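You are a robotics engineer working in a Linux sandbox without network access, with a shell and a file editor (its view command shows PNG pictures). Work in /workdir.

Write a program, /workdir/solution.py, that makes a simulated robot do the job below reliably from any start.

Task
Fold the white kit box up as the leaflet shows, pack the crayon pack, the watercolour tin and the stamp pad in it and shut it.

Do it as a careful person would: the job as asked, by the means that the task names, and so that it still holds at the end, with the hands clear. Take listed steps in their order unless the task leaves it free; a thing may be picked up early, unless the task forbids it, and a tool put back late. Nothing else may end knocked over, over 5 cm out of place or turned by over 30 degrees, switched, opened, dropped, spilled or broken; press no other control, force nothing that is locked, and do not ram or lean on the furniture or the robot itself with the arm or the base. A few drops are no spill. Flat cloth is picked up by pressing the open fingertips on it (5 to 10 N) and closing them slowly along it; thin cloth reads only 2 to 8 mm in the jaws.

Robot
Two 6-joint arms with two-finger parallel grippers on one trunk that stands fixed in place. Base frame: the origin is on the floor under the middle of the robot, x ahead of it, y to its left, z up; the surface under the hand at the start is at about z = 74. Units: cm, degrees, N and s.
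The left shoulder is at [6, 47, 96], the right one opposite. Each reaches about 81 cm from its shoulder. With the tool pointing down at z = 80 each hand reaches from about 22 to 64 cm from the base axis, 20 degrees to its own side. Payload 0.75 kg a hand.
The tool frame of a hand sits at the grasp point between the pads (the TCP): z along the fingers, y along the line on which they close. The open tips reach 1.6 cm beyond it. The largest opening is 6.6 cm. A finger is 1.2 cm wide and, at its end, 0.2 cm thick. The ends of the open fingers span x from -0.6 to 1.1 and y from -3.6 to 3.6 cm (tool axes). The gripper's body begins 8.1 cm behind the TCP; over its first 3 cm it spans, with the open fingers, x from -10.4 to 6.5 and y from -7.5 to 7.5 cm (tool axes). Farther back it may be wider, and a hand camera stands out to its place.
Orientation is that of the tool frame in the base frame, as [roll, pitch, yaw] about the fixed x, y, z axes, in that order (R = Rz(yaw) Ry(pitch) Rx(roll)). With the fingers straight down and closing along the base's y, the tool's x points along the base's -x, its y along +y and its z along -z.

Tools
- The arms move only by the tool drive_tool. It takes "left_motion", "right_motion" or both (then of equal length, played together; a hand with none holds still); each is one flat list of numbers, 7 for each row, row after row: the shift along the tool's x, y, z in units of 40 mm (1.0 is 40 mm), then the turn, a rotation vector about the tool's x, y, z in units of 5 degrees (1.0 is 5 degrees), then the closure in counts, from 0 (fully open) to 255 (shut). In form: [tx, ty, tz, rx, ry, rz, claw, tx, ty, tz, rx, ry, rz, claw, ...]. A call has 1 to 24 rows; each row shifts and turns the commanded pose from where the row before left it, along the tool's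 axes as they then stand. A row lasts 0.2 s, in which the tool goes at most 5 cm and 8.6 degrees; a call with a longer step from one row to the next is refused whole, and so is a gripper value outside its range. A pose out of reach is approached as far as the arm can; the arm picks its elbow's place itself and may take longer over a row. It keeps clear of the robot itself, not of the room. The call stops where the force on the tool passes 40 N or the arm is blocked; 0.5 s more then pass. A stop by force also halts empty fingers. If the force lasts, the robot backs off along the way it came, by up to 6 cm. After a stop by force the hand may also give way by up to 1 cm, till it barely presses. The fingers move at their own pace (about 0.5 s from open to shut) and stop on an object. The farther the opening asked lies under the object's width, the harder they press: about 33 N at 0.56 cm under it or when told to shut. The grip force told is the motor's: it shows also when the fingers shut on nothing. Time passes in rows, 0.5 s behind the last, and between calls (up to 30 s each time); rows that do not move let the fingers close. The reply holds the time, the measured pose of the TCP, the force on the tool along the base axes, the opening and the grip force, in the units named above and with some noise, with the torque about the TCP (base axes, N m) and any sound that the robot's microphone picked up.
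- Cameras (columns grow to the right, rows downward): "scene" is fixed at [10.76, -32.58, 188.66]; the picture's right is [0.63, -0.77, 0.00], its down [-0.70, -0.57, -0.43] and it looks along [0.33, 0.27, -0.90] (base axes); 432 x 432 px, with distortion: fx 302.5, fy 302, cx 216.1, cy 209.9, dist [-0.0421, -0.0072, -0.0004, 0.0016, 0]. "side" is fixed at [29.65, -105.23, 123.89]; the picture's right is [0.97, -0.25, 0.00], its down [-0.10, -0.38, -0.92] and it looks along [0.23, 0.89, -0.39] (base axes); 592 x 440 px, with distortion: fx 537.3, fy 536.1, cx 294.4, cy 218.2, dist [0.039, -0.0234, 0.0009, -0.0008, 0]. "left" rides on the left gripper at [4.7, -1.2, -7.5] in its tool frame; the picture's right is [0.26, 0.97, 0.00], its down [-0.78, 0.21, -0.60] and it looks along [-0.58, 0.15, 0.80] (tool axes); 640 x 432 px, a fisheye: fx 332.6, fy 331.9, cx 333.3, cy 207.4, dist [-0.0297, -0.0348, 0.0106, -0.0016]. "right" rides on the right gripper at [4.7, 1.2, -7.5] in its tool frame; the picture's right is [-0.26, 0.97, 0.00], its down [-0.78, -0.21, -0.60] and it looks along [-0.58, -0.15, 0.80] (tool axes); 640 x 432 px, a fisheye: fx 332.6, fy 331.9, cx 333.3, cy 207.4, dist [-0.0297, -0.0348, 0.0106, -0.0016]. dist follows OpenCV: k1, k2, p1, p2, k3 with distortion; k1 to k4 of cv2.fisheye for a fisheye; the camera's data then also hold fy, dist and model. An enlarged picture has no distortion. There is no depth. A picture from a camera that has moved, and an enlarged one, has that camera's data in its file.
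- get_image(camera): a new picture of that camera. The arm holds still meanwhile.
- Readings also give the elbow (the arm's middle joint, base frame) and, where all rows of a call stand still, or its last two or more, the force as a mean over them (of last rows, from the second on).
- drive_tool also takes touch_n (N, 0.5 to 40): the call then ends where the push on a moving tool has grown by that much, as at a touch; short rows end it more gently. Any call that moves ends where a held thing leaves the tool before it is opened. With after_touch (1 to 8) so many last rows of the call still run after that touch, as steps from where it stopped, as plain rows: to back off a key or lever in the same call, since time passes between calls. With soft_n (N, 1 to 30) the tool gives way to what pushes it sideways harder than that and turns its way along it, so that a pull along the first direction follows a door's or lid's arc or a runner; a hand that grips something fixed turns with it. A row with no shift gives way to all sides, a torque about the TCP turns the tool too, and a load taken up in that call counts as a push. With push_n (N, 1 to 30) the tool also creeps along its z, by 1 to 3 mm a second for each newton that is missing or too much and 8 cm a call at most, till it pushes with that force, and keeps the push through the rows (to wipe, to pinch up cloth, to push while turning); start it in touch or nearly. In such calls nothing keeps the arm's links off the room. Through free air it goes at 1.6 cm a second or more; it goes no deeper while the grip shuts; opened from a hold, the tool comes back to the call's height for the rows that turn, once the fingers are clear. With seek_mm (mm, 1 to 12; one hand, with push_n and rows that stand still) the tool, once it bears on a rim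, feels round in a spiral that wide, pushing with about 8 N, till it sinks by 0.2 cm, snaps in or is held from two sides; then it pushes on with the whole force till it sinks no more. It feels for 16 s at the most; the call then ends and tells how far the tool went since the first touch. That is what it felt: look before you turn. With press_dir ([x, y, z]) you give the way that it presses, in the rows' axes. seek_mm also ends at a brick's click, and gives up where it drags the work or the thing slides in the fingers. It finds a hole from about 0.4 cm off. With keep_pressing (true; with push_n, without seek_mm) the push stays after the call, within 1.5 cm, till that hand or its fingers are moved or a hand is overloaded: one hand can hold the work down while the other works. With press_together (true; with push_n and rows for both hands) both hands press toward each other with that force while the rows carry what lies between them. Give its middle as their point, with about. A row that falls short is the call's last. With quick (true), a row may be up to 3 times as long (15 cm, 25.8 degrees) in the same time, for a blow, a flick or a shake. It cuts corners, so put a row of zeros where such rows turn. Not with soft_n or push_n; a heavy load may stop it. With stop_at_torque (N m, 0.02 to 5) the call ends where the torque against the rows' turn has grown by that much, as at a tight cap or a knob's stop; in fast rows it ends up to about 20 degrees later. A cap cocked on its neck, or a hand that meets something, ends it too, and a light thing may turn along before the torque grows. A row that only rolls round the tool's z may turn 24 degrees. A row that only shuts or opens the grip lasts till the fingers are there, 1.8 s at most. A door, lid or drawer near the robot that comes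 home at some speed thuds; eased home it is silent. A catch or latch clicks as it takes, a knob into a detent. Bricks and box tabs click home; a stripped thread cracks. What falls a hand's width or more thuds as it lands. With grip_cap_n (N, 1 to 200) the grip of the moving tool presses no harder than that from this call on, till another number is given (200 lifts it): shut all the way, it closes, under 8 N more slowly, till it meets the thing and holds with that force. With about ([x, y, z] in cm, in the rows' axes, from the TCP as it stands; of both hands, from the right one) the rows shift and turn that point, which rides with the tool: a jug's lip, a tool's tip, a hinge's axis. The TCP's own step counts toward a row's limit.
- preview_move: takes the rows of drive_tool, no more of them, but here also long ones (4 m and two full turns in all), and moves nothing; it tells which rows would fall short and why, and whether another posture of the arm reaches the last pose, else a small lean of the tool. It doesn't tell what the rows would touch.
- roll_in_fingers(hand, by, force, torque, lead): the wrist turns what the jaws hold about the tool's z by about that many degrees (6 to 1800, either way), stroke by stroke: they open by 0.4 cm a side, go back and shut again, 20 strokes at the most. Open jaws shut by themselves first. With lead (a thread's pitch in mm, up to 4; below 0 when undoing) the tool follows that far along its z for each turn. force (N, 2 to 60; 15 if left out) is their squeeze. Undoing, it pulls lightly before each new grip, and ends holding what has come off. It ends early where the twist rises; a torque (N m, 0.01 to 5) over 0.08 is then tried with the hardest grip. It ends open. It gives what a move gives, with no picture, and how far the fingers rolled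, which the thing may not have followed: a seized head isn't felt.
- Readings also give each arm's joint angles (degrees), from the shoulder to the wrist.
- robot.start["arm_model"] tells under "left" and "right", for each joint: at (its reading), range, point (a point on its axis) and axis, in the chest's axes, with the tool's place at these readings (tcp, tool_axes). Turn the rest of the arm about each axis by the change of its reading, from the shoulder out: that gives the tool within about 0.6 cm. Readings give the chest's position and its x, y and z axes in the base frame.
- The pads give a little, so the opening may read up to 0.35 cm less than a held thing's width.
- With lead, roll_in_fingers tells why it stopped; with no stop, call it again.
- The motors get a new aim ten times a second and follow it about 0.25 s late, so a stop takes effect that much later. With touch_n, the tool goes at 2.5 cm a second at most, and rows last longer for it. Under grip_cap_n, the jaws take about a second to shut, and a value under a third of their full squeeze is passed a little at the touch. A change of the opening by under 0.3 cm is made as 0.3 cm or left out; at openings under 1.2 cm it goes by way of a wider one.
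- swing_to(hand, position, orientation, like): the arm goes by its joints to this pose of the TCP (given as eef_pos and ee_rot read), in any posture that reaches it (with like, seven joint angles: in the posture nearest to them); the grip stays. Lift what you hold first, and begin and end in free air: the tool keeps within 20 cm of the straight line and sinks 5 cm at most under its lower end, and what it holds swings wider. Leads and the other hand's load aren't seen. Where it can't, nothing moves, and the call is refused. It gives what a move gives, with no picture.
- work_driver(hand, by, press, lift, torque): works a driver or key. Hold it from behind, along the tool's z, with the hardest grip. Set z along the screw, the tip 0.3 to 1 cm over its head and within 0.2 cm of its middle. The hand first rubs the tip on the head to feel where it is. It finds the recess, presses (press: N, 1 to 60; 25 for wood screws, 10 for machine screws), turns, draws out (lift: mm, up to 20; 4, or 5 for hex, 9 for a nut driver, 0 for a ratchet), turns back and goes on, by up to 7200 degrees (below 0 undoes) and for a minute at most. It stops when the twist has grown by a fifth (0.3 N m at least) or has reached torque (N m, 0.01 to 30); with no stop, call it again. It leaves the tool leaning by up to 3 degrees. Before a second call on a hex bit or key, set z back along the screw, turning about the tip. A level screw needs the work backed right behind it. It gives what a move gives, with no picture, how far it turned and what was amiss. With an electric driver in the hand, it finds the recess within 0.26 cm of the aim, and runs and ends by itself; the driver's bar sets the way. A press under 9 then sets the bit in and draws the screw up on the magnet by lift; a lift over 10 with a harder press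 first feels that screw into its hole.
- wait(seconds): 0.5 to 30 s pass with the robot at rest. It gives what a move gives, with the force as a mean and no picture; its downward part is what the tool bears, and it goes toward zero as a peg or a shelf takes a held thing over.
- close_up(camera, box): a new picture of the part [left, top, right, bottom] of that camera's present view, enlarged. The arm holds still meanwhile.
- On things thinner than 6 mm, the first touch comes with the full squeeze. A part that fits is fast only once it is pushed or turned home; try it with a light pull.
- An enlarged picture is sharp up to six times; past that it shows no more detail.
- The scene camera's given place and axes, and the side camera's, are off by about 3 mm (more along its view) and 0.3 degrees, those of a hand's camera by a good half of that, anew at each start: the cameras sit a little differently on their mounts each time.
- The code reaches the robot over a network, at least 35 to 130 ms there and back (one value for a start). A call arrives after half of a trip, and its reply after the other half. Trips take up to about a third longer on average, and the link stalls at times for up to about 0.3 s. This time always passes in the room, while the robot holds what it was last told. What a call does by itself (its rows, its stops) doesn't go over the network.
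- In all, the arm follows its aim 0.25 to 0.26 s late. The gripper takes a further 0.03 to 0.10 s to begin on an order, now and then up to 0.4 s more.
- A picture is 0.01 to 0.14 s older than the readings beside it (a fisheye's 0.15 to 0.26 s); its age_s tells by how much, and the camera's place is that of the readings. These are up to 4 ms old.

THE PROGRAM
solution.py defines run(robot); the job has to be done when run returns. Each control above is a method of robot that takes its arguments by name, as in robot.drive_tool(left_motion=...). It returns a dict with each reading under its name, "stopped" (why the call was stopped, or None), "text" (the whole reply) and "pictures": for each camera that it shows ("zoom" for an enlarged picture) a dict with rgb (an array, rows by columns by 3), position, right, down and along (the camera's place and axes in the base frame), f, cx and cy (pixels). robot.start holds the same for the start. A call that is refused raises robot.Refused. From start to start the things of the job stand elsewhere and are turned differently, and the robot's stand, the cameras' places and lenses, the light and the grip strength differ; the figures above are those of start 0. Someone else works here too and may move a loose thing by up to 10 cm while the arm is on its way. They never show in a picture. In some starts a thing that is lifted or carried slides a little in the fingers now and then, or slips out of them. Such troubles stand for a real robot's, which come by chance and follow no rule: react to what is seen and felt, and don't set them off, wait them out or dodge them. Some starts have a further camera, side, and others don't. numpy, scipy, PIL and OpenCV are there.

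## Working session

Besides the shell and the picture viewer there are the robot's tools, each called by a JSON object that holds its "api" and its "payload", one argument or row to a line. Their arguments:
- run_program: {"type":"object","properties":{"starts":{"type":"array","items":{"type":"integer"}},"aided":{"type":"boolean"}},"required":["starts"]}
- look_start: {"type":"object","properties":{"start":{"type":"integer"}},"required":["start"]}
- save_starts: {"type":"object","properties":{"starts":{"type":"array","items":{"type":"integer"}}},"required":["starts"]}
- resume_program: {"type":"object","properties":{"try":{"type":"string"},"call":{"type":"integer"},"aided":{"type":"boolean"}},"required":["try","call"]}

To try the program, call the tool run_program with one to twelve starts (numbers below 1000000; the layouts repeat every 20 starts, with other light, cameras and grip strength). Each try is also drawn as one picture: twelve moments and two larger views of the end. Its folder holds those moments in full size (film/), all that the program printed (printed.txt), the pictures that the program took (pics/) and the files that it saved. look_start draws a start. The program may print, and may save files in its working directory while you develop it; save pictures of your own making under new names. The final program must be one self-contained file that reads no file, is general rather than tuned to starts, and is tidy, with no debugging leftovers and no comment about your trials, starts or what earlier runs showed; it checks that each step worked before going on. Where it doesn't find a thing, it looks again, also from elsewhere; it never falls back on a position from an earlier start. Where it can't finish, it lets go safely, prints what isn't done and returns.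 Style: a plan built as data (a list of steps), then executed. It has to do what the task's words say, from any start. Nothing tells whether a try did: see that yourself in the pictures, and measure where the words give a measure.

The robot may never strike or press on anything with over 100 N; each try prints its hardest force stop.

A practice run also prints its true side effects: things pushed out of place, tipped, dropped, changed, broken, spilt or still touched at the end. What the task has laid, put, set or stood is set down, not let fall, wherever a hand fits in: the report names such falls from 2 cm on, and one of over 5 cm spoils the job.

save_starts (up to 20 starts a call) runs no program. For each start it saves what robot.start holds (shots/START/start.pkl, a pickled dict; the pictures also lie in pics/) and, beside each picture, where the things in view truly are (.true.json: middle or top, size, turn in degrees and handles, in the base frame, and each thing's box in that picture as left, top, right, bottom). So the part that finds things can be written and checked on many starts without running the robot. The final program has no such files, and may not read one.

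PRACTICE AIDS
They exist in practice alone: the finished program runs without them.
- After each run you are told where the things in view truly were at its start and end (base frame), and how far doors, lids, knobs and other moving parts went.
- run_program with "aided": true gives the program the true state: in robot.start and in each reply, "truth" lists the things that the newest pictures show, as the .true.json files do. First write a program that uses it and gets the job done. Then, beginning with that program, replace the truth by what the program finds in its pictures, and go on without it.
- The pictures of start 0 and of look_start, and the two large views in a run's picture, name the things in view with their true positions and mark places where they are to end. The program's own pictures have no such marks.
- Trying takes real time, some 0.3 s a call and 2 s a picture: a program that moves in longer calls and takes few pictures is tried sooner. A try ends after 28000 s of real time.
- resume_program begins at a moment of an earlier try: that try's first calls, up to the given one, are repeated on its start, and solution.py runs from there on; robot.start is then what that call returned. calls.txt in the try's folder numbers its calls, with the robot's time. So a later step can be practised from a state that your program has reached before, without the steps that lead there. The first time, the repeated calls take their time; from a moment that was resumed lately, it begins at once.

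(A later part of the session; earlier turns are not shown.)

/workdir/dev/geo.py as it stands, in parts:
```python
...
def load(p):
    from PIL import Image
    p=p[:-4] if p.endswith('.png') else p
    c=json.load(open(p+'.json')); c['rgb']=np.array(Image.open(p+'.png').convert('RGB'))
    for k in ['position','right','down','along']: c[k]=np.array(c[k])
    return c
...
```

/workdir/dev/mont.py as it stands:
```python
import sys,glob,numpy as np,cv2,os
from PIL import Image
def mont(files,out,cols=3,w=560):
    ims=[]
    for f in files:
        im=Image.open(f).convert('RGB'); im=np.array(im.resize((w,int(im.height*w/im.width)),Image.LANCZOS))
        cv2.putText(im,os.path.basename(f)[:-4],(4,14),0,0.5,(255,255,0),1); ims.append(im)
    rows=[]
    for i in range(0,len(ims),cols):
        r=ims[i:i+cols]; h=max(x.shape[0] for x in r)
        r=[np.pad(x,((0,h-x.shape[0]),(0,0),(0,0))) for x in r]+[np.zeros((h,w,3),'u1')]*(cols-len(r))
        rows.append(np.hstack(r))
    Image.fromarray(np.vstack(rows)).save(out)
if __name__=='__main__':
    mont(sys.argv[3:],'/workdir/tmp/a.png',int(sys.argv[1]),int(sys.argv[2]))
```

```bash
cd /workdir; cat dev/hook.py; cat dev/dry2.py dev/S.py o.sh dev/ov.py; sed -n 1,75p dev/geo.py
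```

```text
# ================================================================ development hook
import sys, pickle, traceback, os, time
np.set_printoptions(suppress=True, linewidth=200, precision=2)
TRUTH = {'right side': ('near', (-12.06, 0), (-9.4, 0)), 'left side': ('far', (12.06, 0), (9.4, 0)),
         'right front ear': ('near front ear', (-12.05, 10.76), (-12.12, 7.82)), 'right back ear': ('near back ear', (-12.05, -10.76), (-12.12, -7.82)),
         'left front ear': ('far front ear', (12.05, 10.76), (12.12, 7.82)), 'left back ear': ('far back ear', (12.05, -10.76), (12.12, -7.82)),
         'front wall': ('front', (0, 10.82), (0, 8.15)), 'wall top': ('top', (0, 13.8), (0, 13.46)), 'inner wall': ('inner', (0, 16.74), (0, 14.12)),
         'back wall': ('back', (0, -10.82), (0, -8.15)), 'lid': ('lid', (0, -21.14), (0, -13.47)),
         'right lid wing': ('near wing', (-11, -21.47), (-8.95, -21.15)), 'left lid wing': ('far wing', (11, -21.47), (8.95, -21.15))}
SHORT = {n: ''.join(w[0] for w in n.split()).upper() if ' ' in n else n for n in CREASES}


def from_truth(truth, fresh, expected=None):
    a = {**(expected.angles if expected else {}), **{(TRUTH[n][0] if n in TRUTH else 'flap'): t['now'] for n, t in truth.items() if 'now' in t and n in fresh}}
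    m = Box([0, 0, 0], np.eye(3), a); A = []; B = []
    def chain(k): return k == 'base' or (any(TRUTH.get(n, [0])[0] == k for n in fresh) and chain(PANELS[k].parent))
    for n in fresh:
        t = truth[n]
        if n == 'white kit box' and 'centre' in t and t.get('size', [0, 0, 0])[2] < 0.5: A.append(np.zeros(3)); B.append(t['centre'])
        if n in TRUTH:
            k, ce, pv = TRUTH[n]
            if chain(PANELS[k].parent) and 'pivot' in t: A.append(m.point(k, *pv)); B.append(t['pivot'])
            if chain(k) and 'centre' in t: A.append(m.point(k, *ce)); B.append(t['centre'])
    if len(A) < 3: return None
    A = np.array(A); B = np.array(B, float)
    R = Rotation.align_vectors(B - B.mean(0), A - A.mean(0))[0].as_matrix()
    return Box(B.mean(0) - R @ A.mean(0), R, a)


def brief(b, o=None):
    return (f"{np.round(b.middle, 1)} th {b.heading:.0f} up {np.round(np.degrees(np.arcsin(b.axes[2, :2])))} "
            + ' '.join(f'{SHORT[k]}={v:.0f}' for k, v in b.angles.items() if abs(v - (o.angles[k] if o else 0)) > 1.9))


class Spy:
    """counts calls and gathers the truth"""
    def __init__(s, robot):
        s.robot, s.start, s.Refused = robot, robot.start, robot.Refused
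        s.n, s.truth, s.fresh, s.shots, s.t = 0, {}, [], [], 0
    def __getattr__(s, tool):
        def call(**k):
            try: r = getattr(s.robot, tool)(**k)
            except s.Refused as e: print('  REFUSED', tool, str(e)[:200]); raise
            s.n += 1; s.t = r.get('t', s.t)
            if tool in ('get_image', 'close_up'):
                p = dict(next(iter(r['pictures'].values()))); name = f"v{s.n:04d}_{k['camera']}.png"
                if PICTURES: cv2.imwrite(name, p['rgb'][..., ::-1])
                p['rgb'] = name; s.shots.append((k['camera'], p, k.get('box')))
                for t in r.get('truth') or []:
                    n = t['name'].replace('white kit box ', ''); s.truth[n] = t
                    if n not in s.fresh: s.fresh.append(n)
            else:
                s.fresh, s.shots = [], []
                extra = [l for l in r['text'].split('\n') if not re.match(r'(t:|left_|right_|chest|left joints|right joints|stops so far|$)', l)]
                if extra: print(f'  [{s.n}] TXT', ' | '.join(extra)[:200])
            return r
        return call


def hands_line(job, box):
    out = ''
    for h in HANDS:
        r = job.arms.reached(h)
        if hand_gap(h, r, box.points()) < 1.5:
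            out += f" | {h[0].upper()} {np.round(box.local(r.tip), 1)} e{np.round(box.axes.T @ (r.tip - job.arms.pose(h).tip), 1)} F{np.round(box.axes.T @ job.arms.readings[h + '_force']).astype(int)} w{job.arms.width(h)}"
    return out


LOG = []
_see = Job.see
if 'Eyes' not in globals():
    class Eyes:
        def __init__(s, arms): s.arms = arms


def shoot(job, box, hands):
    for cam in ('scene', 'side'):
        c = job.arms.robot.cams.get(cam)
        if c is None: continue
        P = box.points() if box else np.array([[25, -40, 74], [65, 20, 74], [25, 40, 74], [65, -40, 74.]])
        d = P - c['position']; q = np.c_[d @ c['right'], d @ c['down']] / (d @ c['along'])[:, None] * c['f'] + [c['cx'], c['cy']]
        m = 5 * c['f'] / (d @ c['along']).mean(); H, W = c['rgb'].shape[:2]
        lo, hi = np.clip(q.min(0) - m, 0, [W, H]), np.clip(q.max(0) + m, 0, [W, H])
        job.arms.robot.close_up(camera=cam, box=[int(x) for x in (*lo, *hi)])
    for h in hands: job.arms.robot.get_image(camera=h)


def dev_see(job, expected=None, hands=()):
    spy = job.arms.robot; expected = expected or job.box; fake = type(spy.robot).__name__ == 'Fake'
    if fake:
        job.box = expected or spy.robot.box; return job.box
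    if MODE == 'truth':
        if PICTURES: shoot(job, expected, HANDS)
        else: spy.get_image(camera='scene')
        true = job.box = from_truth(spy.truth, spy.fresh, expected) or expected
    else:
        try: _see(job, expected, hands)
        finally: true = from_truth(spy.truth, spy.fresh, job.box) if spy.truth else None
    caller = sys._getframe(1).f_code.co_name
    line = f'[{spy.n}] {spy.t:.0f}s {caller}: {brief(true or job.box, LOG[-1]["shown"] if LOG else None)}{hands_line(job, true or job.box)}'
    if MODE != 'truth' and true:
        bad = {SHORT[k]: round(job.box.angles[k] - v) for k, v in true.angles.items() if abs(job.box.angles[k] - v) > 5}
        line += f' ## off {np.round(job.box.middle - true.middle, 1)} {angle_between(job.box.axes, true.axes):.0f}d {bad or ""}'
    print(line, flush=True)
    plain = lambda b: b and (b.middle, b.axes, b.angles)
    LOG.append(dict(n=spy.n, caller=caller, step=STATE['step'], shots=list(spy.shots), hands=list(hands), shown=true or job.box, true=plain(true), expected=plain(expected), found=plain(job.box),
                    truth=dict(spy.truth), fresh=list(spy.fresh), joints={h: job.arms.read_joints(h) for h in HANDS}, error={h: job.arms.arm[h].error.copy() for h in HANDS},
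                    readings={k: v for k, v in job.arms.readings.items() if k not in ('pictures', 'truth', 'arm_model')}))
    return job.box


_find = Job.find


def dev_find(job, goods, hands=()):
    spy = job.arms.robot; fake = type(spy.robot).__name__ == 'Fake'
    if MODE == 'truth' or fake:
        if not fake:
            if PICTURES: shoot(job, None, hands)
            else: spy.get_image(camera=hands[0] if hands else 'scene')
    else: _find(job, goods, hands)
    t = (spy.truth or getattr(spy.robot, 'truth', {})).get(goods.name) if not fake or spy.truth else spy.robot.truth[goods.name]
    true = t and Lying(np.array(t['centre'], float), t['yaw'] % 180 - 180)
    if MODE == 'truth' or fake: job.lying[goods] = true
    got = job.lying[goods]
    print(f'[{spy.n}] {spy.t:.0f}s {goods.name}: {np.round(got.middle, 1)} {got.heading:.0f} in box {np.round(job.box.local(got.middle), 1)}', f'tilt {t["tilt"]} fresh {goods.name in spy.fresh} off {np.round(got.middle - true.middle, 1)} {got.heading - true.heading:.0f}' if t else '', flush=True)
    LOG.append(dict(n=spy.n, caller='find', goods=goods.name, step=STATE['step'], shots=list(spy.shots), hands=list(hands), shown=LOG[-1]['shown'] if LOG else None, true=(job.box.middle, job.box.axes, job.box.angles),
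                    truth=dict(spy.truth), fresh=list(spy.fresh), joints={h: job.arms.read_joints(h) for h in HANDS}, error={h: job.arms.arm[h].error.copy() for h in HANDS}))
    return got


Job.see, Job.find = dev_see, dev_find
STATE = {'step': 0}


def freeze(x):
    if isinstance(x, Box): return ('Box', x.middle, x.axes, x.angles)
    if isinstance(x, Pose): return ('Pose', *x)
    if isinstance(x, Lying): return ('Lying', *x)
    if isinstance(x, dict): return {(('Goods', *k) if isinstance(k, Goods) else k): freeze(v) for k, v in x.items()}
    return x


def thaw(x):
    if isinstance(x, tuple) and x and isinstance(x[0], str) and x[0] in ('Box', 'Pose', 'Lying', 'Goods'): return globals()[x[0]](*x[1:])
    if isinstance(x, dict): return {thaw(k): thaw(v) for k, v in x.items()}
    return x


def mark(job, key):
    spy = job.arms.robot
    MARKS[key] = pickle.loads(pickle.dumps(dict(n=spy.n, truth=spy.truth, cams=spy.cams, arm={h: freeze(vars(a)) for h, a in job.arms.arm.items()}, clicks=job.arms.clicks,
                      readings={k: v for k, v in job.arms.readings.items() if k not in ('pictures', 'truth')},
                      job=freeze({k: v for k, v in vars(job).items() if k not in ('arms', 'eyes')}), eyes=freeze({k: v for k, v in vars(job.eyes).items() if k != 'arms'}))))
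    print(f'== mark {key} call {spy.n} t {spy.t:.0f}', flush=True)


MARKS = {}


def where():
    tb = sys.exc_info()[2]
    while tb.tb_next: tb = tb.tb_next
    L = tb.tb_frame.f_locals
    print('   ', {k: (np.round(v[-1]) if k == 'q' and v is not None and np.ndim(v) == 2 else v) for k, v in L.items() if k in ('q', 'joints', 'hand', 'needed')}, L['best'][0] if 'best' in L else '')


def run(robot):
    old = sys.stdout; sys.stdout = open('out.txt', 'w'); spy = Spy(robot); t0 = time.time()
    try:
        first = 0
        if RESUME and (robot.start['t'] > 0 or type(robot).__name__ == 'Fake'):
            MARKS.update(pickle.load(open(RESUME[0] + '/marks.pkl', 'rb'))); s = MARKS[RESUME[1]]
            spy.start = {**s['readings'], 'pictures': s['cams']}; job = Job(spy)
            spy.n, spy.truth, spy.cams, job.arms.clicks = s['n'], s['truth'], s['cams'], s['clicks']
            for h in HANDS: vars(job.arms.arm[h]).update(thaw(s['arm'][h]))
            vars(job).update(thaw(s['job'])); vars(job.eyes).update(thaw(s['eyes']))
            for k in [k for k, v in MARKS.items() if v['n'] > s['n']]: del MARKS[k]
            first = RESUME[1] if isinstance(RESUME[1], int) else len(PLAN)
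        else:
            spy.cams = {k: v for k, v in robot.start['pictures'].items() if k in ('scene', 'side')}
            job = Job(spy); start(job)
        for number in range(first, min(len(PLAN), LAST)):
            STATE['step'] = number; mark(job, number); print('==', PLAN[number].name)
            if not carry_out(job, PLAN[number]):
                print('NOT DONE', PLAN[number].name); break
        else:
            if first < min(len(PLAN), LAST): mark(job, min(len(PLAN), LAST))
            if 'extra' in globals(): extra(job)
        print('END', brief(job.box), 'real', round(time.time() - t0))
    except Exception:
        traceback.print_exc(file=sys.stdout, limit=-4); where()
    finally:
        for e in LOG: e.pop('shown', None)
        pickle.dump(MARKS, open('marks.pkl', 'wb')); pickle.dump(LOG, open('log.pkl', 'wb'))
        sys.stdout.close(); sys.stdout = old
"""offline dry run of solution.py (truth build): python3 dev/dry2.py START ; V=1 prints all"""
import sys,os,pickle,json,re,time,importlib.util,numpy as np
from scipy.spatial.transform import Rotation as Rot
spec=importlib.util.spec_from_file_location('sol','/workdir/solution.py'); S=importlib.util.module_from_spec(spec); spec.loader.exec_module(S)
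class Fake:
    class Refused(Exception): pass
    def __init__(s,n):
        s.start=pickle.load(open(f'/workdir/shots/{n}/start.pkl','rb'))
        T={t['name'].replace('white kit box ',''):t for t in json.load(open(f'/workdir/shots/{n}/pics/000_scene.true.json'))['things']}
        s.box=S.from_truth(T,list(T)); s.truth=T
        s.r={k:v for k,v in s.start.items() if k!='pictures'}
        if S.RESUME: s.r=pickle.load(open(S.RESUME[0]+'/marks.pkl','rb'))[S.RESUME[1]]['readings']
        s.r['text']=''; s.r['stopped']=None; s.n=0; s.worst={}; s.cap=200
    def put(s,h):
        a=s.job.arms.arm[h]; q=a.q; p,R=S.forward(h,q)[:2]; r=s.r=dict(s.r)
        r[h+'_eef_pos']=list(p); r[h+'_ee_rot']=list(Rot.from_matrix(R).as_euler('xyz',degrees=True)); r[h+'_joint angles']=list(np.insert(q,2,0)); r[h+'_width']=max(a.opening,5.1 if h=='left' and s.cap<100 else 0.3)
    def drive_tool(s,**k):
        s.cap=k.get('grip_cap_n',s.cap); s.n+=1; s.r['t']+=0.5+0.2*max(len(k.get(h+'_motion',[])) for h in S.HANDS)/7
        for h in S.HANDS:
            if h+'_motion' in k:
                for row in np.reshape(k[h+'_motion'],(-1,7)): assert np.linalg.norm(row[:3])<=1.25 and np.linalg.norm(row[3:6])<=1.72,row
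                s.put(h)
        return s.r
    def swing_to(s,hand,like,**k): s.job.arms.arm[hand].q=np.delete(like,2); s.put(hand); return s.r
    def wait(s,seconds): s.r['t']+=seconds; return s.r
    def close_up(s,**k): return {'pictures':{'zoom':None}}
    def get_image(s,camera): return {'pictures':{camera:None}}
f=Fake(sys.argv[1]); init=S.Job.__init__
def grab(j,r): init(j,r); f.job=j
S.Job.__init__=grab; play=S.Arms.play
def check(a,tracks,**o):
    who=[x.function for x in __import__('inspect').stack()[1:5] if x.function not in('move','go')][:2]
    n=len(next(iter(tracks.values()))); w={}
    for i in range(n):
        P={h:S.Pose(*S.forward(h,tracks[h][i][0])[:2],tracks[h][i][1]) if h in tracks else a.pose(h) for h in S.HANDS}
        w['arms']=min(w.get('arms',9),S.arms_gap(P)-1.5)
        for h in tracks:
            w[h+' room']=min(w.get(h+' room',9),S.room_gap(S.hand_points(h,P[h]),S.KEEP_OUT[:3] if 'pack' in who else S.KEEP_OUT)-0.5); w[h+' ease']=min(w.get(h+' ease',9),S.track_ease(np.array([tracks[h][i][0]]))-0.5)
            w[h+' table']=min(w.get(h+' table',9),S.hand_points(h,P[h],S.BODY_ONLY)[:,2].min()-74.7)
    bad={k:round(float(v),1) for k,v in w.items() if v<0}
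    if bad: print('  CLOSE',who,bad)
    return play(a,tracks,**o)
S.Arms.play=check
S.carry_out=lambda job,step:(step.place and S.bring(job,step.place,4.5),step.action(job,**step.settings),print('   ->',S.brief(job.box),round(f.r['t'])),True)[-1]
os.chdir('/workdir/tmp'); S.run(f)
print('\n'.join(l[:200] for l in open('out.txt').read().split('\n') if os.environ.get('V') or not l.startswith('== mark')))
import sys; sys.path.insert(0,'/workdir')
from solution import *
import itertools
WALLS=dict(near=80,far=80,**{e:82 for e in EARS})
TRAY=dict(near=89,far=89,front=90,top=81,inner=98,back=35,**{e:(90 if 'front' in e else 82) for e in EARS})
def why(hand,way,boxes):
    e,q=best_posture(hand,way)
    if q is None or e<-5: return 'reach'
    t=follow(hand,way,q)
    return dict(joints=round(e,1),q0=np.round(t[0]).astype(int),q1=np.round(t[-1]).astype(int),room=round(min(room_gap(hand_points(hand,p)) for p in way),1),table=round(min(hand_points(hand,p,BODY_ONLY)[:,2].min()-74 for p in way),1),box=round(min(hand_gap(hand,p,b.points(),BODY_ONLY) for p,b in zip(way,boxes)),1))
def best(f,*grids,n=8):
    out=sorted(((round(float(f(*a)),2),a) for a in itertools.product(*grids)),key=lambda x:-x[0])[:n]
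    for o in out: print('  ',o)
    return out
def fingers(hand,way,box,skip=()):
    """gap from fingers to each other panel"""
    out={n:round(float(min(hand_gap(hand,p,box.points([n]),slice(0,2)) for a,b in zip(way,way[1:]) for p in (a,a.toward(b,.5),b))),1) for n in PANELS if n not in skip}
    return {k:v for k,v in out.items() if v<1}
#!/bin/bash
# out.txt of the newest run (all its starts), or of runs matching $1
n=${1:-$(ls /workdir/runs | tail -1 | cut -c1-3)}; for d in /workdir/runs/$n*/; do echo "#### $d"; cut -c1-${W:-210} $d/out.txt | tail -${T:-1000}; done
"""overlay true box on the pictures of a log entry: python3 dev/ov.py RUN N"""
import sys,glob,pickle; sys.path.insert(0,'/workdir/dev')
from S import *
import geo
d=glob.glob(f'/workdir/runs/{sys.argv[1]}*')[0]; L=pickle.load(open(d+'/log.pkl','rb')); ims=[]
for e in L:
    if str(e['n']) not in sys.argv[2:]: continue
    b=Box(*e['true'])
    for cam,p,_ in e['shots']:
        im=cv2.imread(d+'/'+p['rgb']); s=800/im.shape[1]; im=cv2.resize(im,None,fx=s,fy=s,interpolation=cv2.INTER_CUBIC)
        for n,pa in PANELS.items():
            r=pa.outline
            for a,c in zip(r,r[1:]+r[:1]):
                P=along(b.point(n,*a),b.point(n,*c),1.0)
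                if ((P-p['position'])@p['along']).min()>0: cv2.polylines(im,[np.int32(((geo.project(p,P)+.5)*s-.5)*16)],False,(0,0,255),1,cv2.LINE_AA,4)
        f=f'/workdir/tmp/ov{len(ims)}.png'; cv2.imwrite(f,im); ims.append(f)
import os; os.system(f'python3 /workdir/dev/mont.py {2 if len(ims)<5 else 3} {800 if len(ims)<5 else 640} '+' '.join(ims))
import numpy as np, cv2, json
from scipy.spatial.transform import Rotation as Rot
from scipy.spatial import ConvexHull
def rot(axis,deg):
    a=np.asarray(axis,float); return Rot.from_rotvec(a/np.linalg.norm(a)*np.radians(deg)).as_matrix()
X,Y,Z=np.eye(3)
def rpy(r): return Rot.from_euler('xyz',r,degrees=True).as_matrix()
SH={'left':np.array([6,47,96.]),'right':np.array([6,-47,96.])}
L1,OFF,L2,L3=30.594,11.31,30.0,20.0
def fk(h,q):
    s=1 if h=='right' else -1
    q1,q2,q4,q5,q6,q7=q
    R=rot(Z,s*q1); e=SH[h]+R@rot(Y,q2+OFF)@Z*L1
    R=R@rot(Y,q2+q4); w=e+R@Z*L2
    R=R@rot(Z,s*q5)@rot(Y,q6)@rot(Z,s*q7)
    return w+R@Z*L3,R,e,w
def ik(h,p,R,near=None):
    s=1 if h=='right' else -1
    w=p-R[:,2]*L3-SH[h]; hd=np.degrees(np.arctan2(w[1],w[0])); r=np.hypot(w[0],w[1]); d=np.linalg.norm(w)
    c=(d*d-L1*L1-L2*L2)/(2*L1*L2)
    if c>1: return None
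    b=np.arccos(c); a=np.arctan2(r,w[2])-np.arctan2(L2*np.sin(b),L1+L2*np.cos(b))
    q2=np.degrees(a)-OFF; q4=np.degrees(b)+OFF
    M=(rot(Z,hd)@rot(Y,q2+q4)).T@R
    q6=np.degrees(np.arccos(np.clip(M[2,2],-1,1))); q5=np.degrees(np.arctan2(M[1,2],M[0,2])); q7=np.degrees(np.arctan2(M[2,1],-M[2,0]))
    wrap=lambda a:(a+180)%360-180
    sols=[np.array([s*hd,q2,q4,s*q5,q6,s*q7]),np.array([s*hd,q2,q4,wrap(s*q5+180),-q6,wrap(s*q7+180)])]
    if near is None: return sols[0]
    return min(sols,key=lambda q:np.abs(q-near).sum())
def box_pts(x,y,z): return np.array([[a,b,c] for a in x for b in y for c in z],float)
FING=np.array([[-0.2,0,1.6],[0.85,0,1.6],[-0.2,0.2,1.6],[0.85,0.2,1.6],
  [-2.6,0,-3.2],[-2.6,1.9,-3.2],[1.9,0,-3.2],[1.9,1.9,-3.2],
  [3.1,0.4,-5.0],[3.1,2.7,-5.0],[-3.7,0,-6.5],[-3.7,2.7,-6.5],[3.1,0.4,-6.5],[3.1,2.7,-6.5],
  [-3.7,0,-8.2],[-3.7,2.7,-8.2],[1.5,0,-8.2],[1.5,2.7,-8.2]])
def hand_parts(w,h='right'):
    a=FING+[0,w/2,0]; b=a*[1,-1,1]
    s=1 if h=='right' else -1
    return [a,b,box_pts([-3.2,1.6],[-7.5,7.5],[-7.2,-10.6]),box_pts([-2.4,2.4],[-2.2,2.2],[-10.6,-22]),
       box_pts([-11.2,-6.3],[-2.2,2.2],[-9.8,-14]),box_pts([3.9,6.4],[s*1.2-1.1,s*1.2+1.1],[-7.2,-9.6])]
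def project(c,P):
    d=np.array(P,float)-np.array(c['position'])
    x=d@np.array(c['right']);y=d@np.array(c['down']);z=d@np.array(c['along'])
    k=c.get('dist'); f=c['f']; fy=c.get('fy',f)
    if k is None: a,b=x/z,y/z
    elif c['model']=='fisheye':
        r=np.hypot(x,y)+1e-9; t=np.arctan2(r,z); td=t*(1+k[0]*t**2+k[1]*t**4+k[2]*t**6+k[3]*t**8); a,b=x/r*td,y/r*td
    else:
        x,y=x/z,y/z; r2=x*x+y*y; g=1+k[0]*r2+k[1]*r2**2+k[4]*r2**3
        a=x*g+2*k[2]*x*y+k[3]*(r2+2*x*x); b=y*g+k[2]*(r2+2*y*y)+2*k[3]*x*y
    return np.stack([a*f+c['cx'],b*fy+c['cy']],-1)
def load(p):
    from PIL import Image
    p=p[:-4] if p.endswith('.png') else p
    c=json.load(open(p+'.json')); c['rgb']=np.array(Image.open(p+'.png').convert('RGB'))
    for k in ['position','right','down','along']: c[k]=np.array(c[k])
    return c
_H={}
def hull(pts):
    H=ConvexHull(pts); E=set()
    for s in H.simplices:
        for i in range(3): E.add(tuple(sorted((s[i],s[(i+1)%3]))))
    S=[pts[a]+(pts[b]-pts[a])*t for a,b in E for t in np.linspace(0,1,max(2,int(np.linalg.norm(pts[a]-pts[b])/0.7)+1))]
    return np.unique(np.round(H.equations,5),axis=0),np.unique(np.round(S,2),axis=0)
def hand_hulls(w,h):
    k=(round(w,1),h)
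    if k not in _H: _H[k]=[hull(p) for p in hand_parts(k[0],h)]
    return _H[k]
PARTS=['f+','f-','body','wrist','d405','cam']
def pts_to_hand(P,h,p,R,w):
    L=(P-p)@R; return [float((L@E[:,:3].T+E[:,3]).max(1).min()) for E,S in hand_hulls(w,h)]
def hand_pts(h,p,R,w): return np.vstack([S for E,S in hand_hulls(w,h)])@R.T+p
def clearance(L,Rr):
    a=pts_to_hand(hand_pts('right',*Rr),'left',*L); b=pts_to_hand(hand_pts('left',*L),'right',*Rr)
    return round(min(min(a),min(b)),1),PARTS[int(np.argmin(a))],PARTS[int(np.argmin(b))]
def width(g): return 6.6*(1-g/255)
```

View /workdir/start0/pics/000_scene.png

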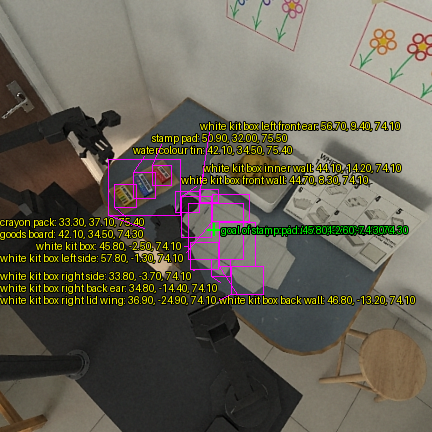

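```bash
cd /workdir; cat > tmp/ls.py <<'E'
import pickle,sys,glob
for d in sorted(glob.glob('/workdir/runs/0[78]*')):
    try: L=pickle.load(open(d+'/log.pkl','rb'))
    except Exception as e: print(d,'-'); continue
    n=len(glob.glob(d+'/v*.png'))
    print(d.split('/')[-1],len(L),n,sorted({e['step'] for e in L}))
L=pickle.load(open('/workdir/runs/084_start7/log.pkl','rb'))
print([(e['n'],e['step'],e['caller']) for e in L])
e=L[10]
for c,p,b in e['shots']: print(c,b,{k:(v if k!='rgb' else v) for k,v in p.items()})
E
python3 tmp/ls.py; nproc; python3 -c "import cv2,numpy,scipy;print(cv2.__version__,numpy.__version__,scipy.__version__)"
```

```text
070_start0 5 16 [0]
070_start4 56 191 [0, 1, 2, 3, 4, 5, 6, 7]
070_start7 5 16 [0]
071_start4 5 14 [8]
072_start4 29 93 [8, 9, 10, 11, 12]
073_start4 33 117 [12, 13]
074_start4 19 69 [13]
075_start4 2 7 [0]
076_start4 16 55 [0]
077_start4 5 16 [0]
078_start4 1 3 [0]
079_start4 16 55 [0]
080_start4 36 130 [0]
081_start4 2 8 [0]
082_start4 4 15 [0]
083_start4 29 93 [0]
084_start0 105 420 [0, 1, 2, 3, 4, 5, 6, 7, 8, 9, 10, 11, 12]
084_start1 35 140 [0, 1, 2]
084_start12 110 440 [0, 1, 2, 3, 4, 5, 6, 7]
084_start14 138 552 [0, 1, 2, 3, 4, 5, 6, 7]
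084_start3 83 332 [0, 1, 2, 3, 4, 5, 6, 7]
084_start7 87 348 [0, 1, 2, 3, 4, 5, 6, 7, 8, 9]
084_start8 130 520 [0, 1, 2, 3, 4, 5, 6, 7]
084_start9 101 404 [0, 1, 2, 3, 4, 5, 6, 7]
[(6, 0, 'start'), (11, 0, 'approach'), (20, 0, 'approach'), (29, 0, 'drag'), (34, 0, 'drag'), (40, 0, 'approach'), (49, 0, 'drag'), (54, 0, 'drag'), (59, 0, 'drag'), (64, 0, 'make_handle'), (76, 0, 'make_handle'), (85, 0, 'carry_out'), (90, 1, 'approach'), (98, 1, 'take'), (103, 1, 'raise_side'), (109, 1, 'approach'), (117, 1, 'take'), (125, 1, 'raise_side'), (130, 1, 'raise_side'), (141, 1, 'carry_out'), (146, 2, 'approach'), (155, 2, 'take'), (160, 2, 'raise_side'), (166, 2, 'approach'), (174, 2, 'take'), (183, 2, 'raise_side'), (188, 2, 'raise_side'), (200, 2, 'carry_out'), (207, 3, 'approach'), (216, 3, 'take'), (233, 3, 'carry_out'), (240, 4, 'approach'), (249, 4, 'take'), (265, 4, 'carry_out'), (270, 5, 'approach'), (279, 5, 'take'), (286, 5, 'approach'), (294, 5, 'crease_back'), (300, 5, 'crease_back'), (312, 5, 'carry_out'), (318, 6, 'approach'), (327, 6, 'take'), (334, 6, 'approach'), (342, 6, 'raise_front'), (353, 6, 'carry_out'), (359, 7, 'approach'), (365, 7, 'roll_over'), (370, 7, 'roll_over'), (375, 7, 'roll_over'), (380, 7, 'roll_over'), (386, 7, 'roll_over'), (392, 7, 'roll_over'), (397, 7, 'roll_over'), (404, 7, 'roll_over'), (412, 7, 'roll_over'), (419, 7, 'roll_over'), (426, 7, 'roll_over'), (433, 7, 'roll_over'), (440, 7, 'roll_over'), (446, 7, 'roll_over'), (453, 7, 'roll_over'), (459, 7, 'roll_over'), (466, 7, 'roll_over'), (472, 7, 'roll_over'), (479, 7, 'roll_over'), (485, 7, 'roll_over'), (492, 7, 'roll_over'), (498, 7, 'roll_over'), (505, 7, 'roll_over'), (511, 7, 'roll_over'), (518, 7, 'roll_over'), (524, 7, 'roll_over'), (531, 7, 'roll_over'), (544, 7, 'carry_out'),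 (549, 8, 'approach'), (558, 8, 'take'), (564, 8, 'approach'), (573, 8, 'raise_lid'), (579, 8, 'raise_lid'), (587, 8, 'raise_lid'), (594, 8, 'carry_out'), (601, 9, 'approach'), (610, 9, 'carry_out'), (621, 9, 'approach'), (630, 9, 'carry_out'), (641, 9, 'approach'), (650, 9, 'carry_out')]
scene [178, 101, 309, 261] {'position': array([ 51.33,   0.48, 188.17]), 'right': array([-9.999e-01,  4.000e-04,  1.500e-02]), 'down': array([5.0e-04, 1.0e+00, 8.2e-03]), 'along': array([-0.015 ,  0.0082, -0.9999]), 'f': 765.4, 'cx': 142.0, 'cy': 294.3, 'age_s': 0.07, 'rgb': 'v0073_scene.png'}
side [84, 194, 394, 353] {'position': array([ -1.03, -95.32, 106.37]), 'right': array([ 0.8415, -0.5403,  0.    ]), 'down': array([-0.1176, -0.1831, -0.976 ]), 'along': array([ 0.5274,  0.8213, -0.2176]), 'f': 941.9, 'cx': 400.9, 'cy': 116.1, 'age_s': 0.097, 'rgb': 'v0074_side.png'}
left None {'position': array([18.28, 12.71, 86.47]), 'right': array([-0.5219,  0.5148, -0.6802]), 'down': array([0.6802, 0.7323, 0.0323]), 'along': array([ 0.5147, -0.4458, -0.7323]), 'f': 332.6, 'cx': 333.3, 'cy': 207.4, 'fy': 331.9, 'dist': array([-0.0297, -0.0348,  0.0106, -0.0016]), 'model': 'fisheye', 'age_s': 0.22, 'rgb': 'v0075_left.png'}
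right None {'position': array([ 22.09, -42.15, 104.9 ]), 'right': array([-0.6644,  0.7369,  0.125 ]), 'down': array([0.3808, 0.1899, 0.9049]), 'along': array([ 0.6431,  0.6488, -0.4068]), 'f': 332.6, 'cx': 333.3, 'cy': 207.4, 'fy': 331.9, 'dist': array([-0.0297, -0.0348,  0.0106, -0.0016]), 'model': 'fisheye', 'age_s': 0.236, 'rgb': 'v0076_right.png'}
2
4.12.0 2.3.5 1.16.1
```

```bash
cd /workdir; python3 dev/ov.py 084_start7 6 ; cp tmp/a.png tmp/b.png; python3 dev/ov.py 084_start3 $(python3 -c "
import pickle;L=pickle.load(open('/workdir/runs/084_start3/log.pkl','rb'));print([e['n'] for e in L if e['step']==4][0])")
```

```text
(no output)
```

View /workdir/tmp/b.png

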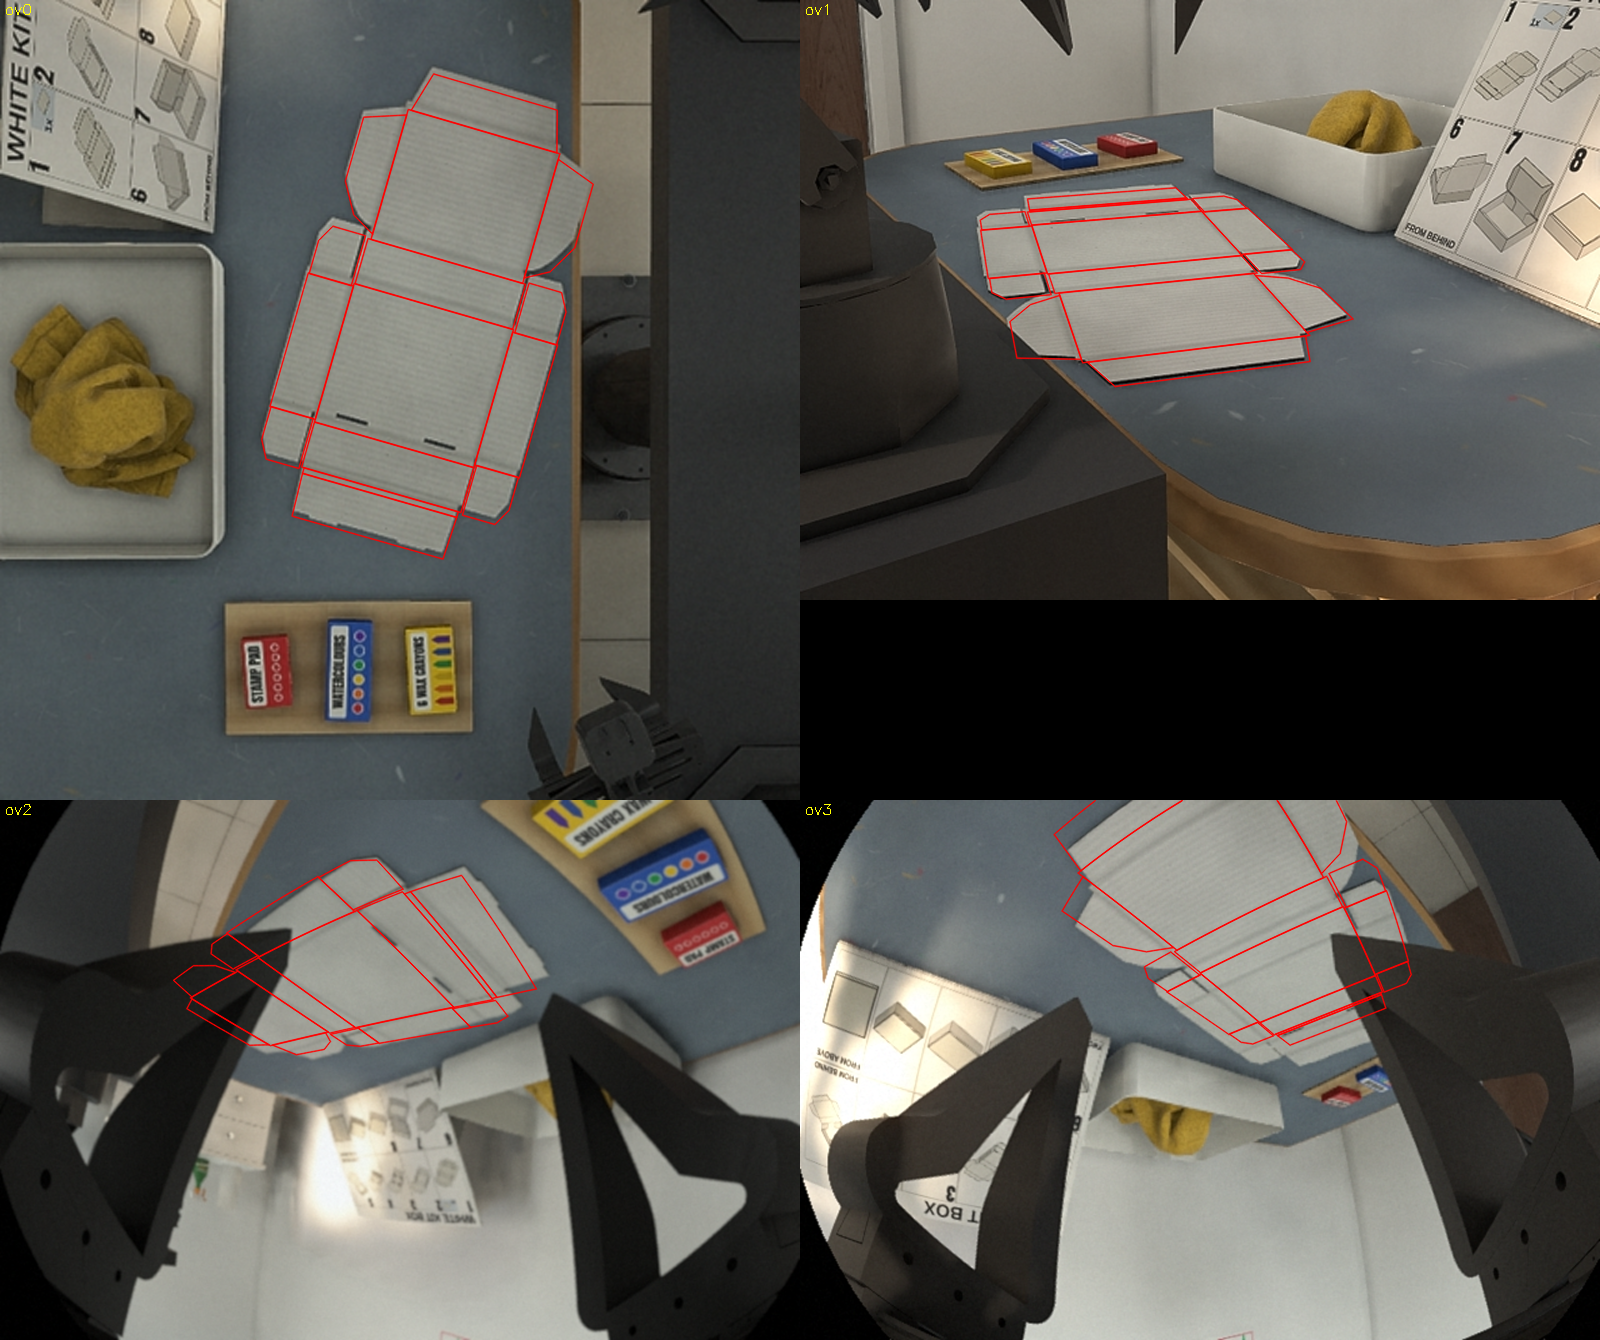

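View /workdir/tmp/a.png

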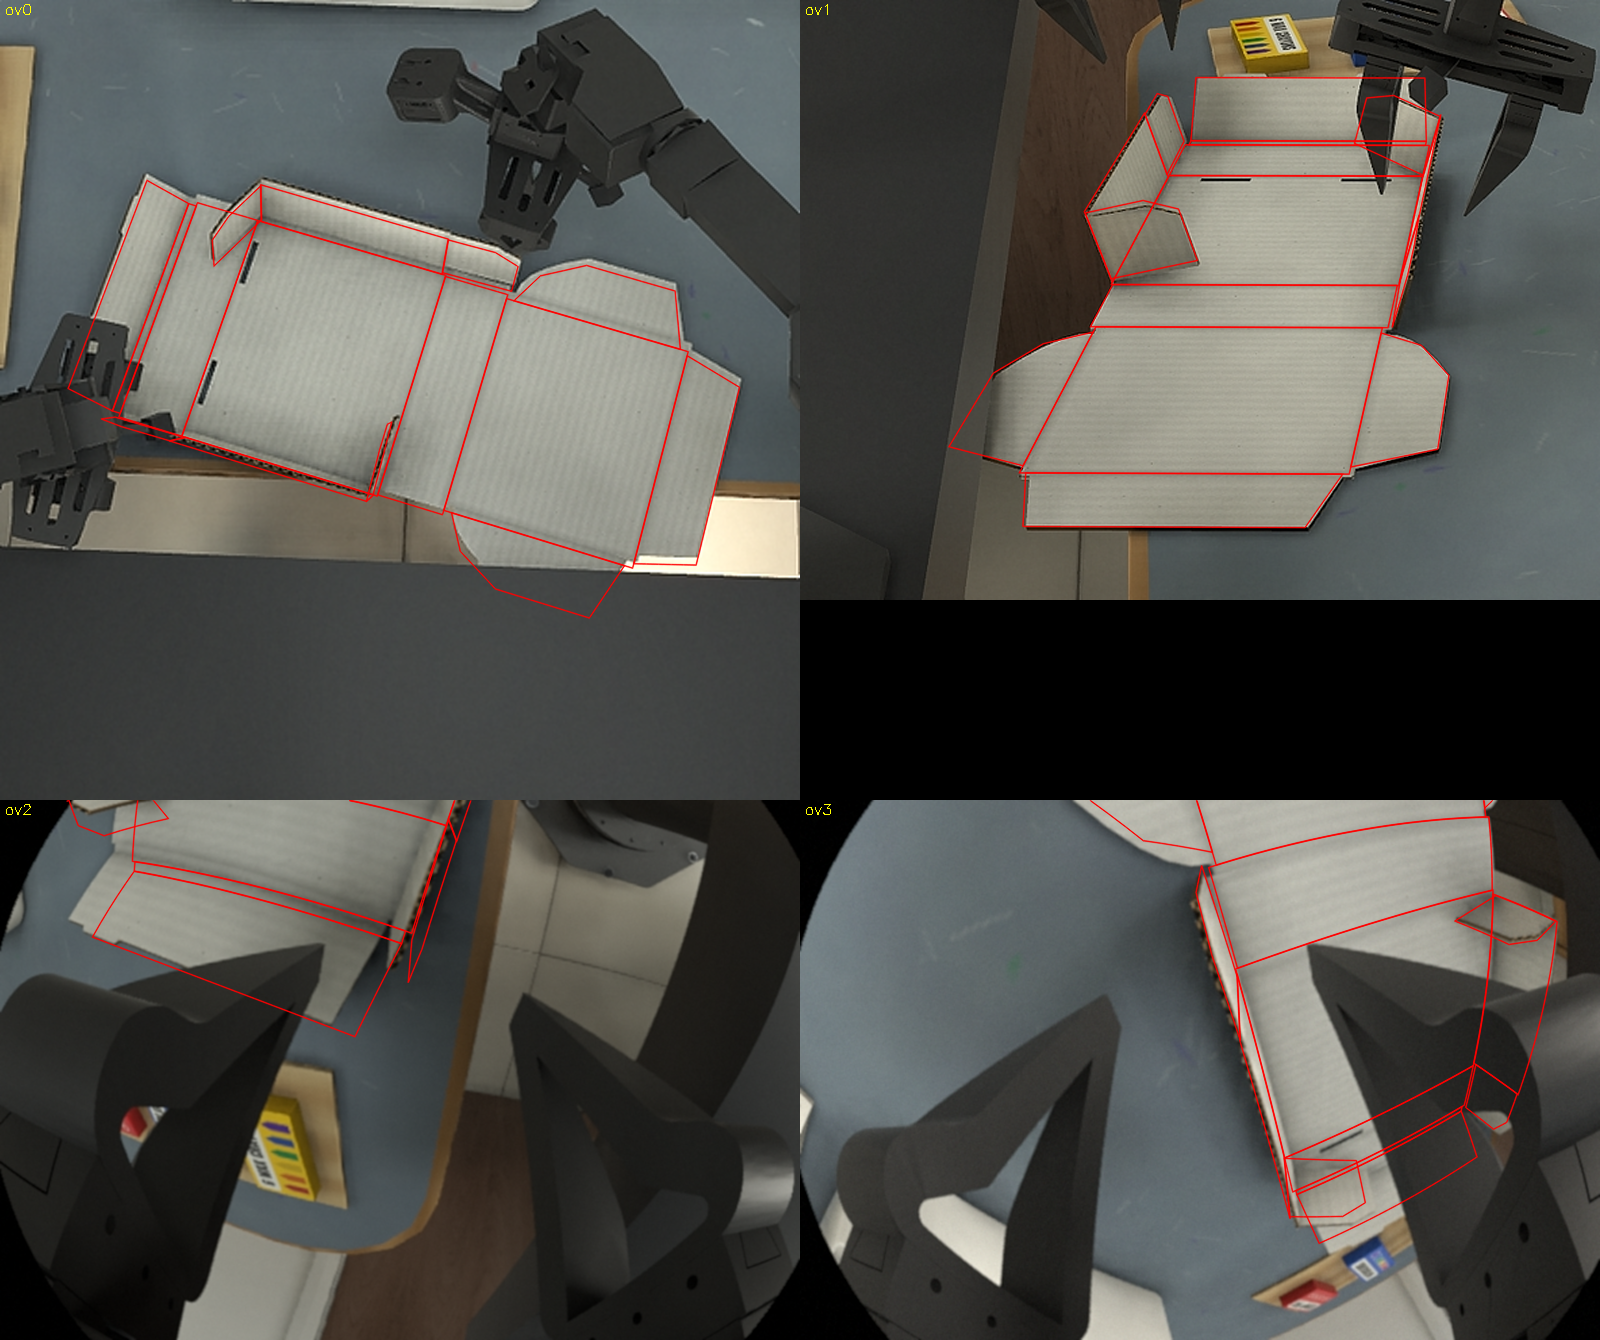

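```bash
cd /workdir; cat > dev/raw.py <<'E'
"""raw pictures of log entries: python3 dev/raw.py RUN:N[:cams] ..."""
import sys,glob,pickle,os
fs=[]
for a in sys.argv[1:]:
    r,n,*c=a.split(':'); d=glob.glob(f'/workdir/runs/{r}*')[0]; L=pickle.load(open(d+'/log.pkl','rb'))
    e=min(L,key=lambda e:abs(e['n']-int(n)))
    fs+=[d+'/'+p['rgb'] for cam,p,_ in e['shots'] if not c or cam in c[0]]
os.system(f'python3 /workdir/dev/mont.py {4 if len(fs)>6 else 3 if len(fs)>4 else 2} {480 if len(fs)>6 else 600 if len(fs)>4 else 800} '+' '.join(fs))
E
python3 -c "
import pickle;L=pickle.load(open('/workdir/runs/083_start4/log.pkl','rb'));print([(e['n'],e['caller']) for e in L])"; python3 dev/raw.py 084_start0:360 084_start0:600 084_start8:380
```

```text
[(702, 'find'), (707, 'find'), (714, 'pack'), (723, 'find'), (725, 'find'), (729, 'find'), (737, 'pack'), (746, 'find'), (748, 'find'), (752, 'find'), (760, 'pack'), (769, 'find'), (773, 'approach'), (783, 'approach'), (789, 'shut_lid'), (795, 'shut_lid'), (802, 'shut_lid'), (807, 'shut_lid'), (812, 'shut_lid'), (817, 'shut_lid'), (822, 'shut_lid'), (827, 'shut_lid'), (832, 'shut_lid'), (837, 'shut_lid'), (843, 'shut_lid'), (847, 'shut_lid'), (851, 'shut_lid'), (858, 'extra'), (861, 'extra')]
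```

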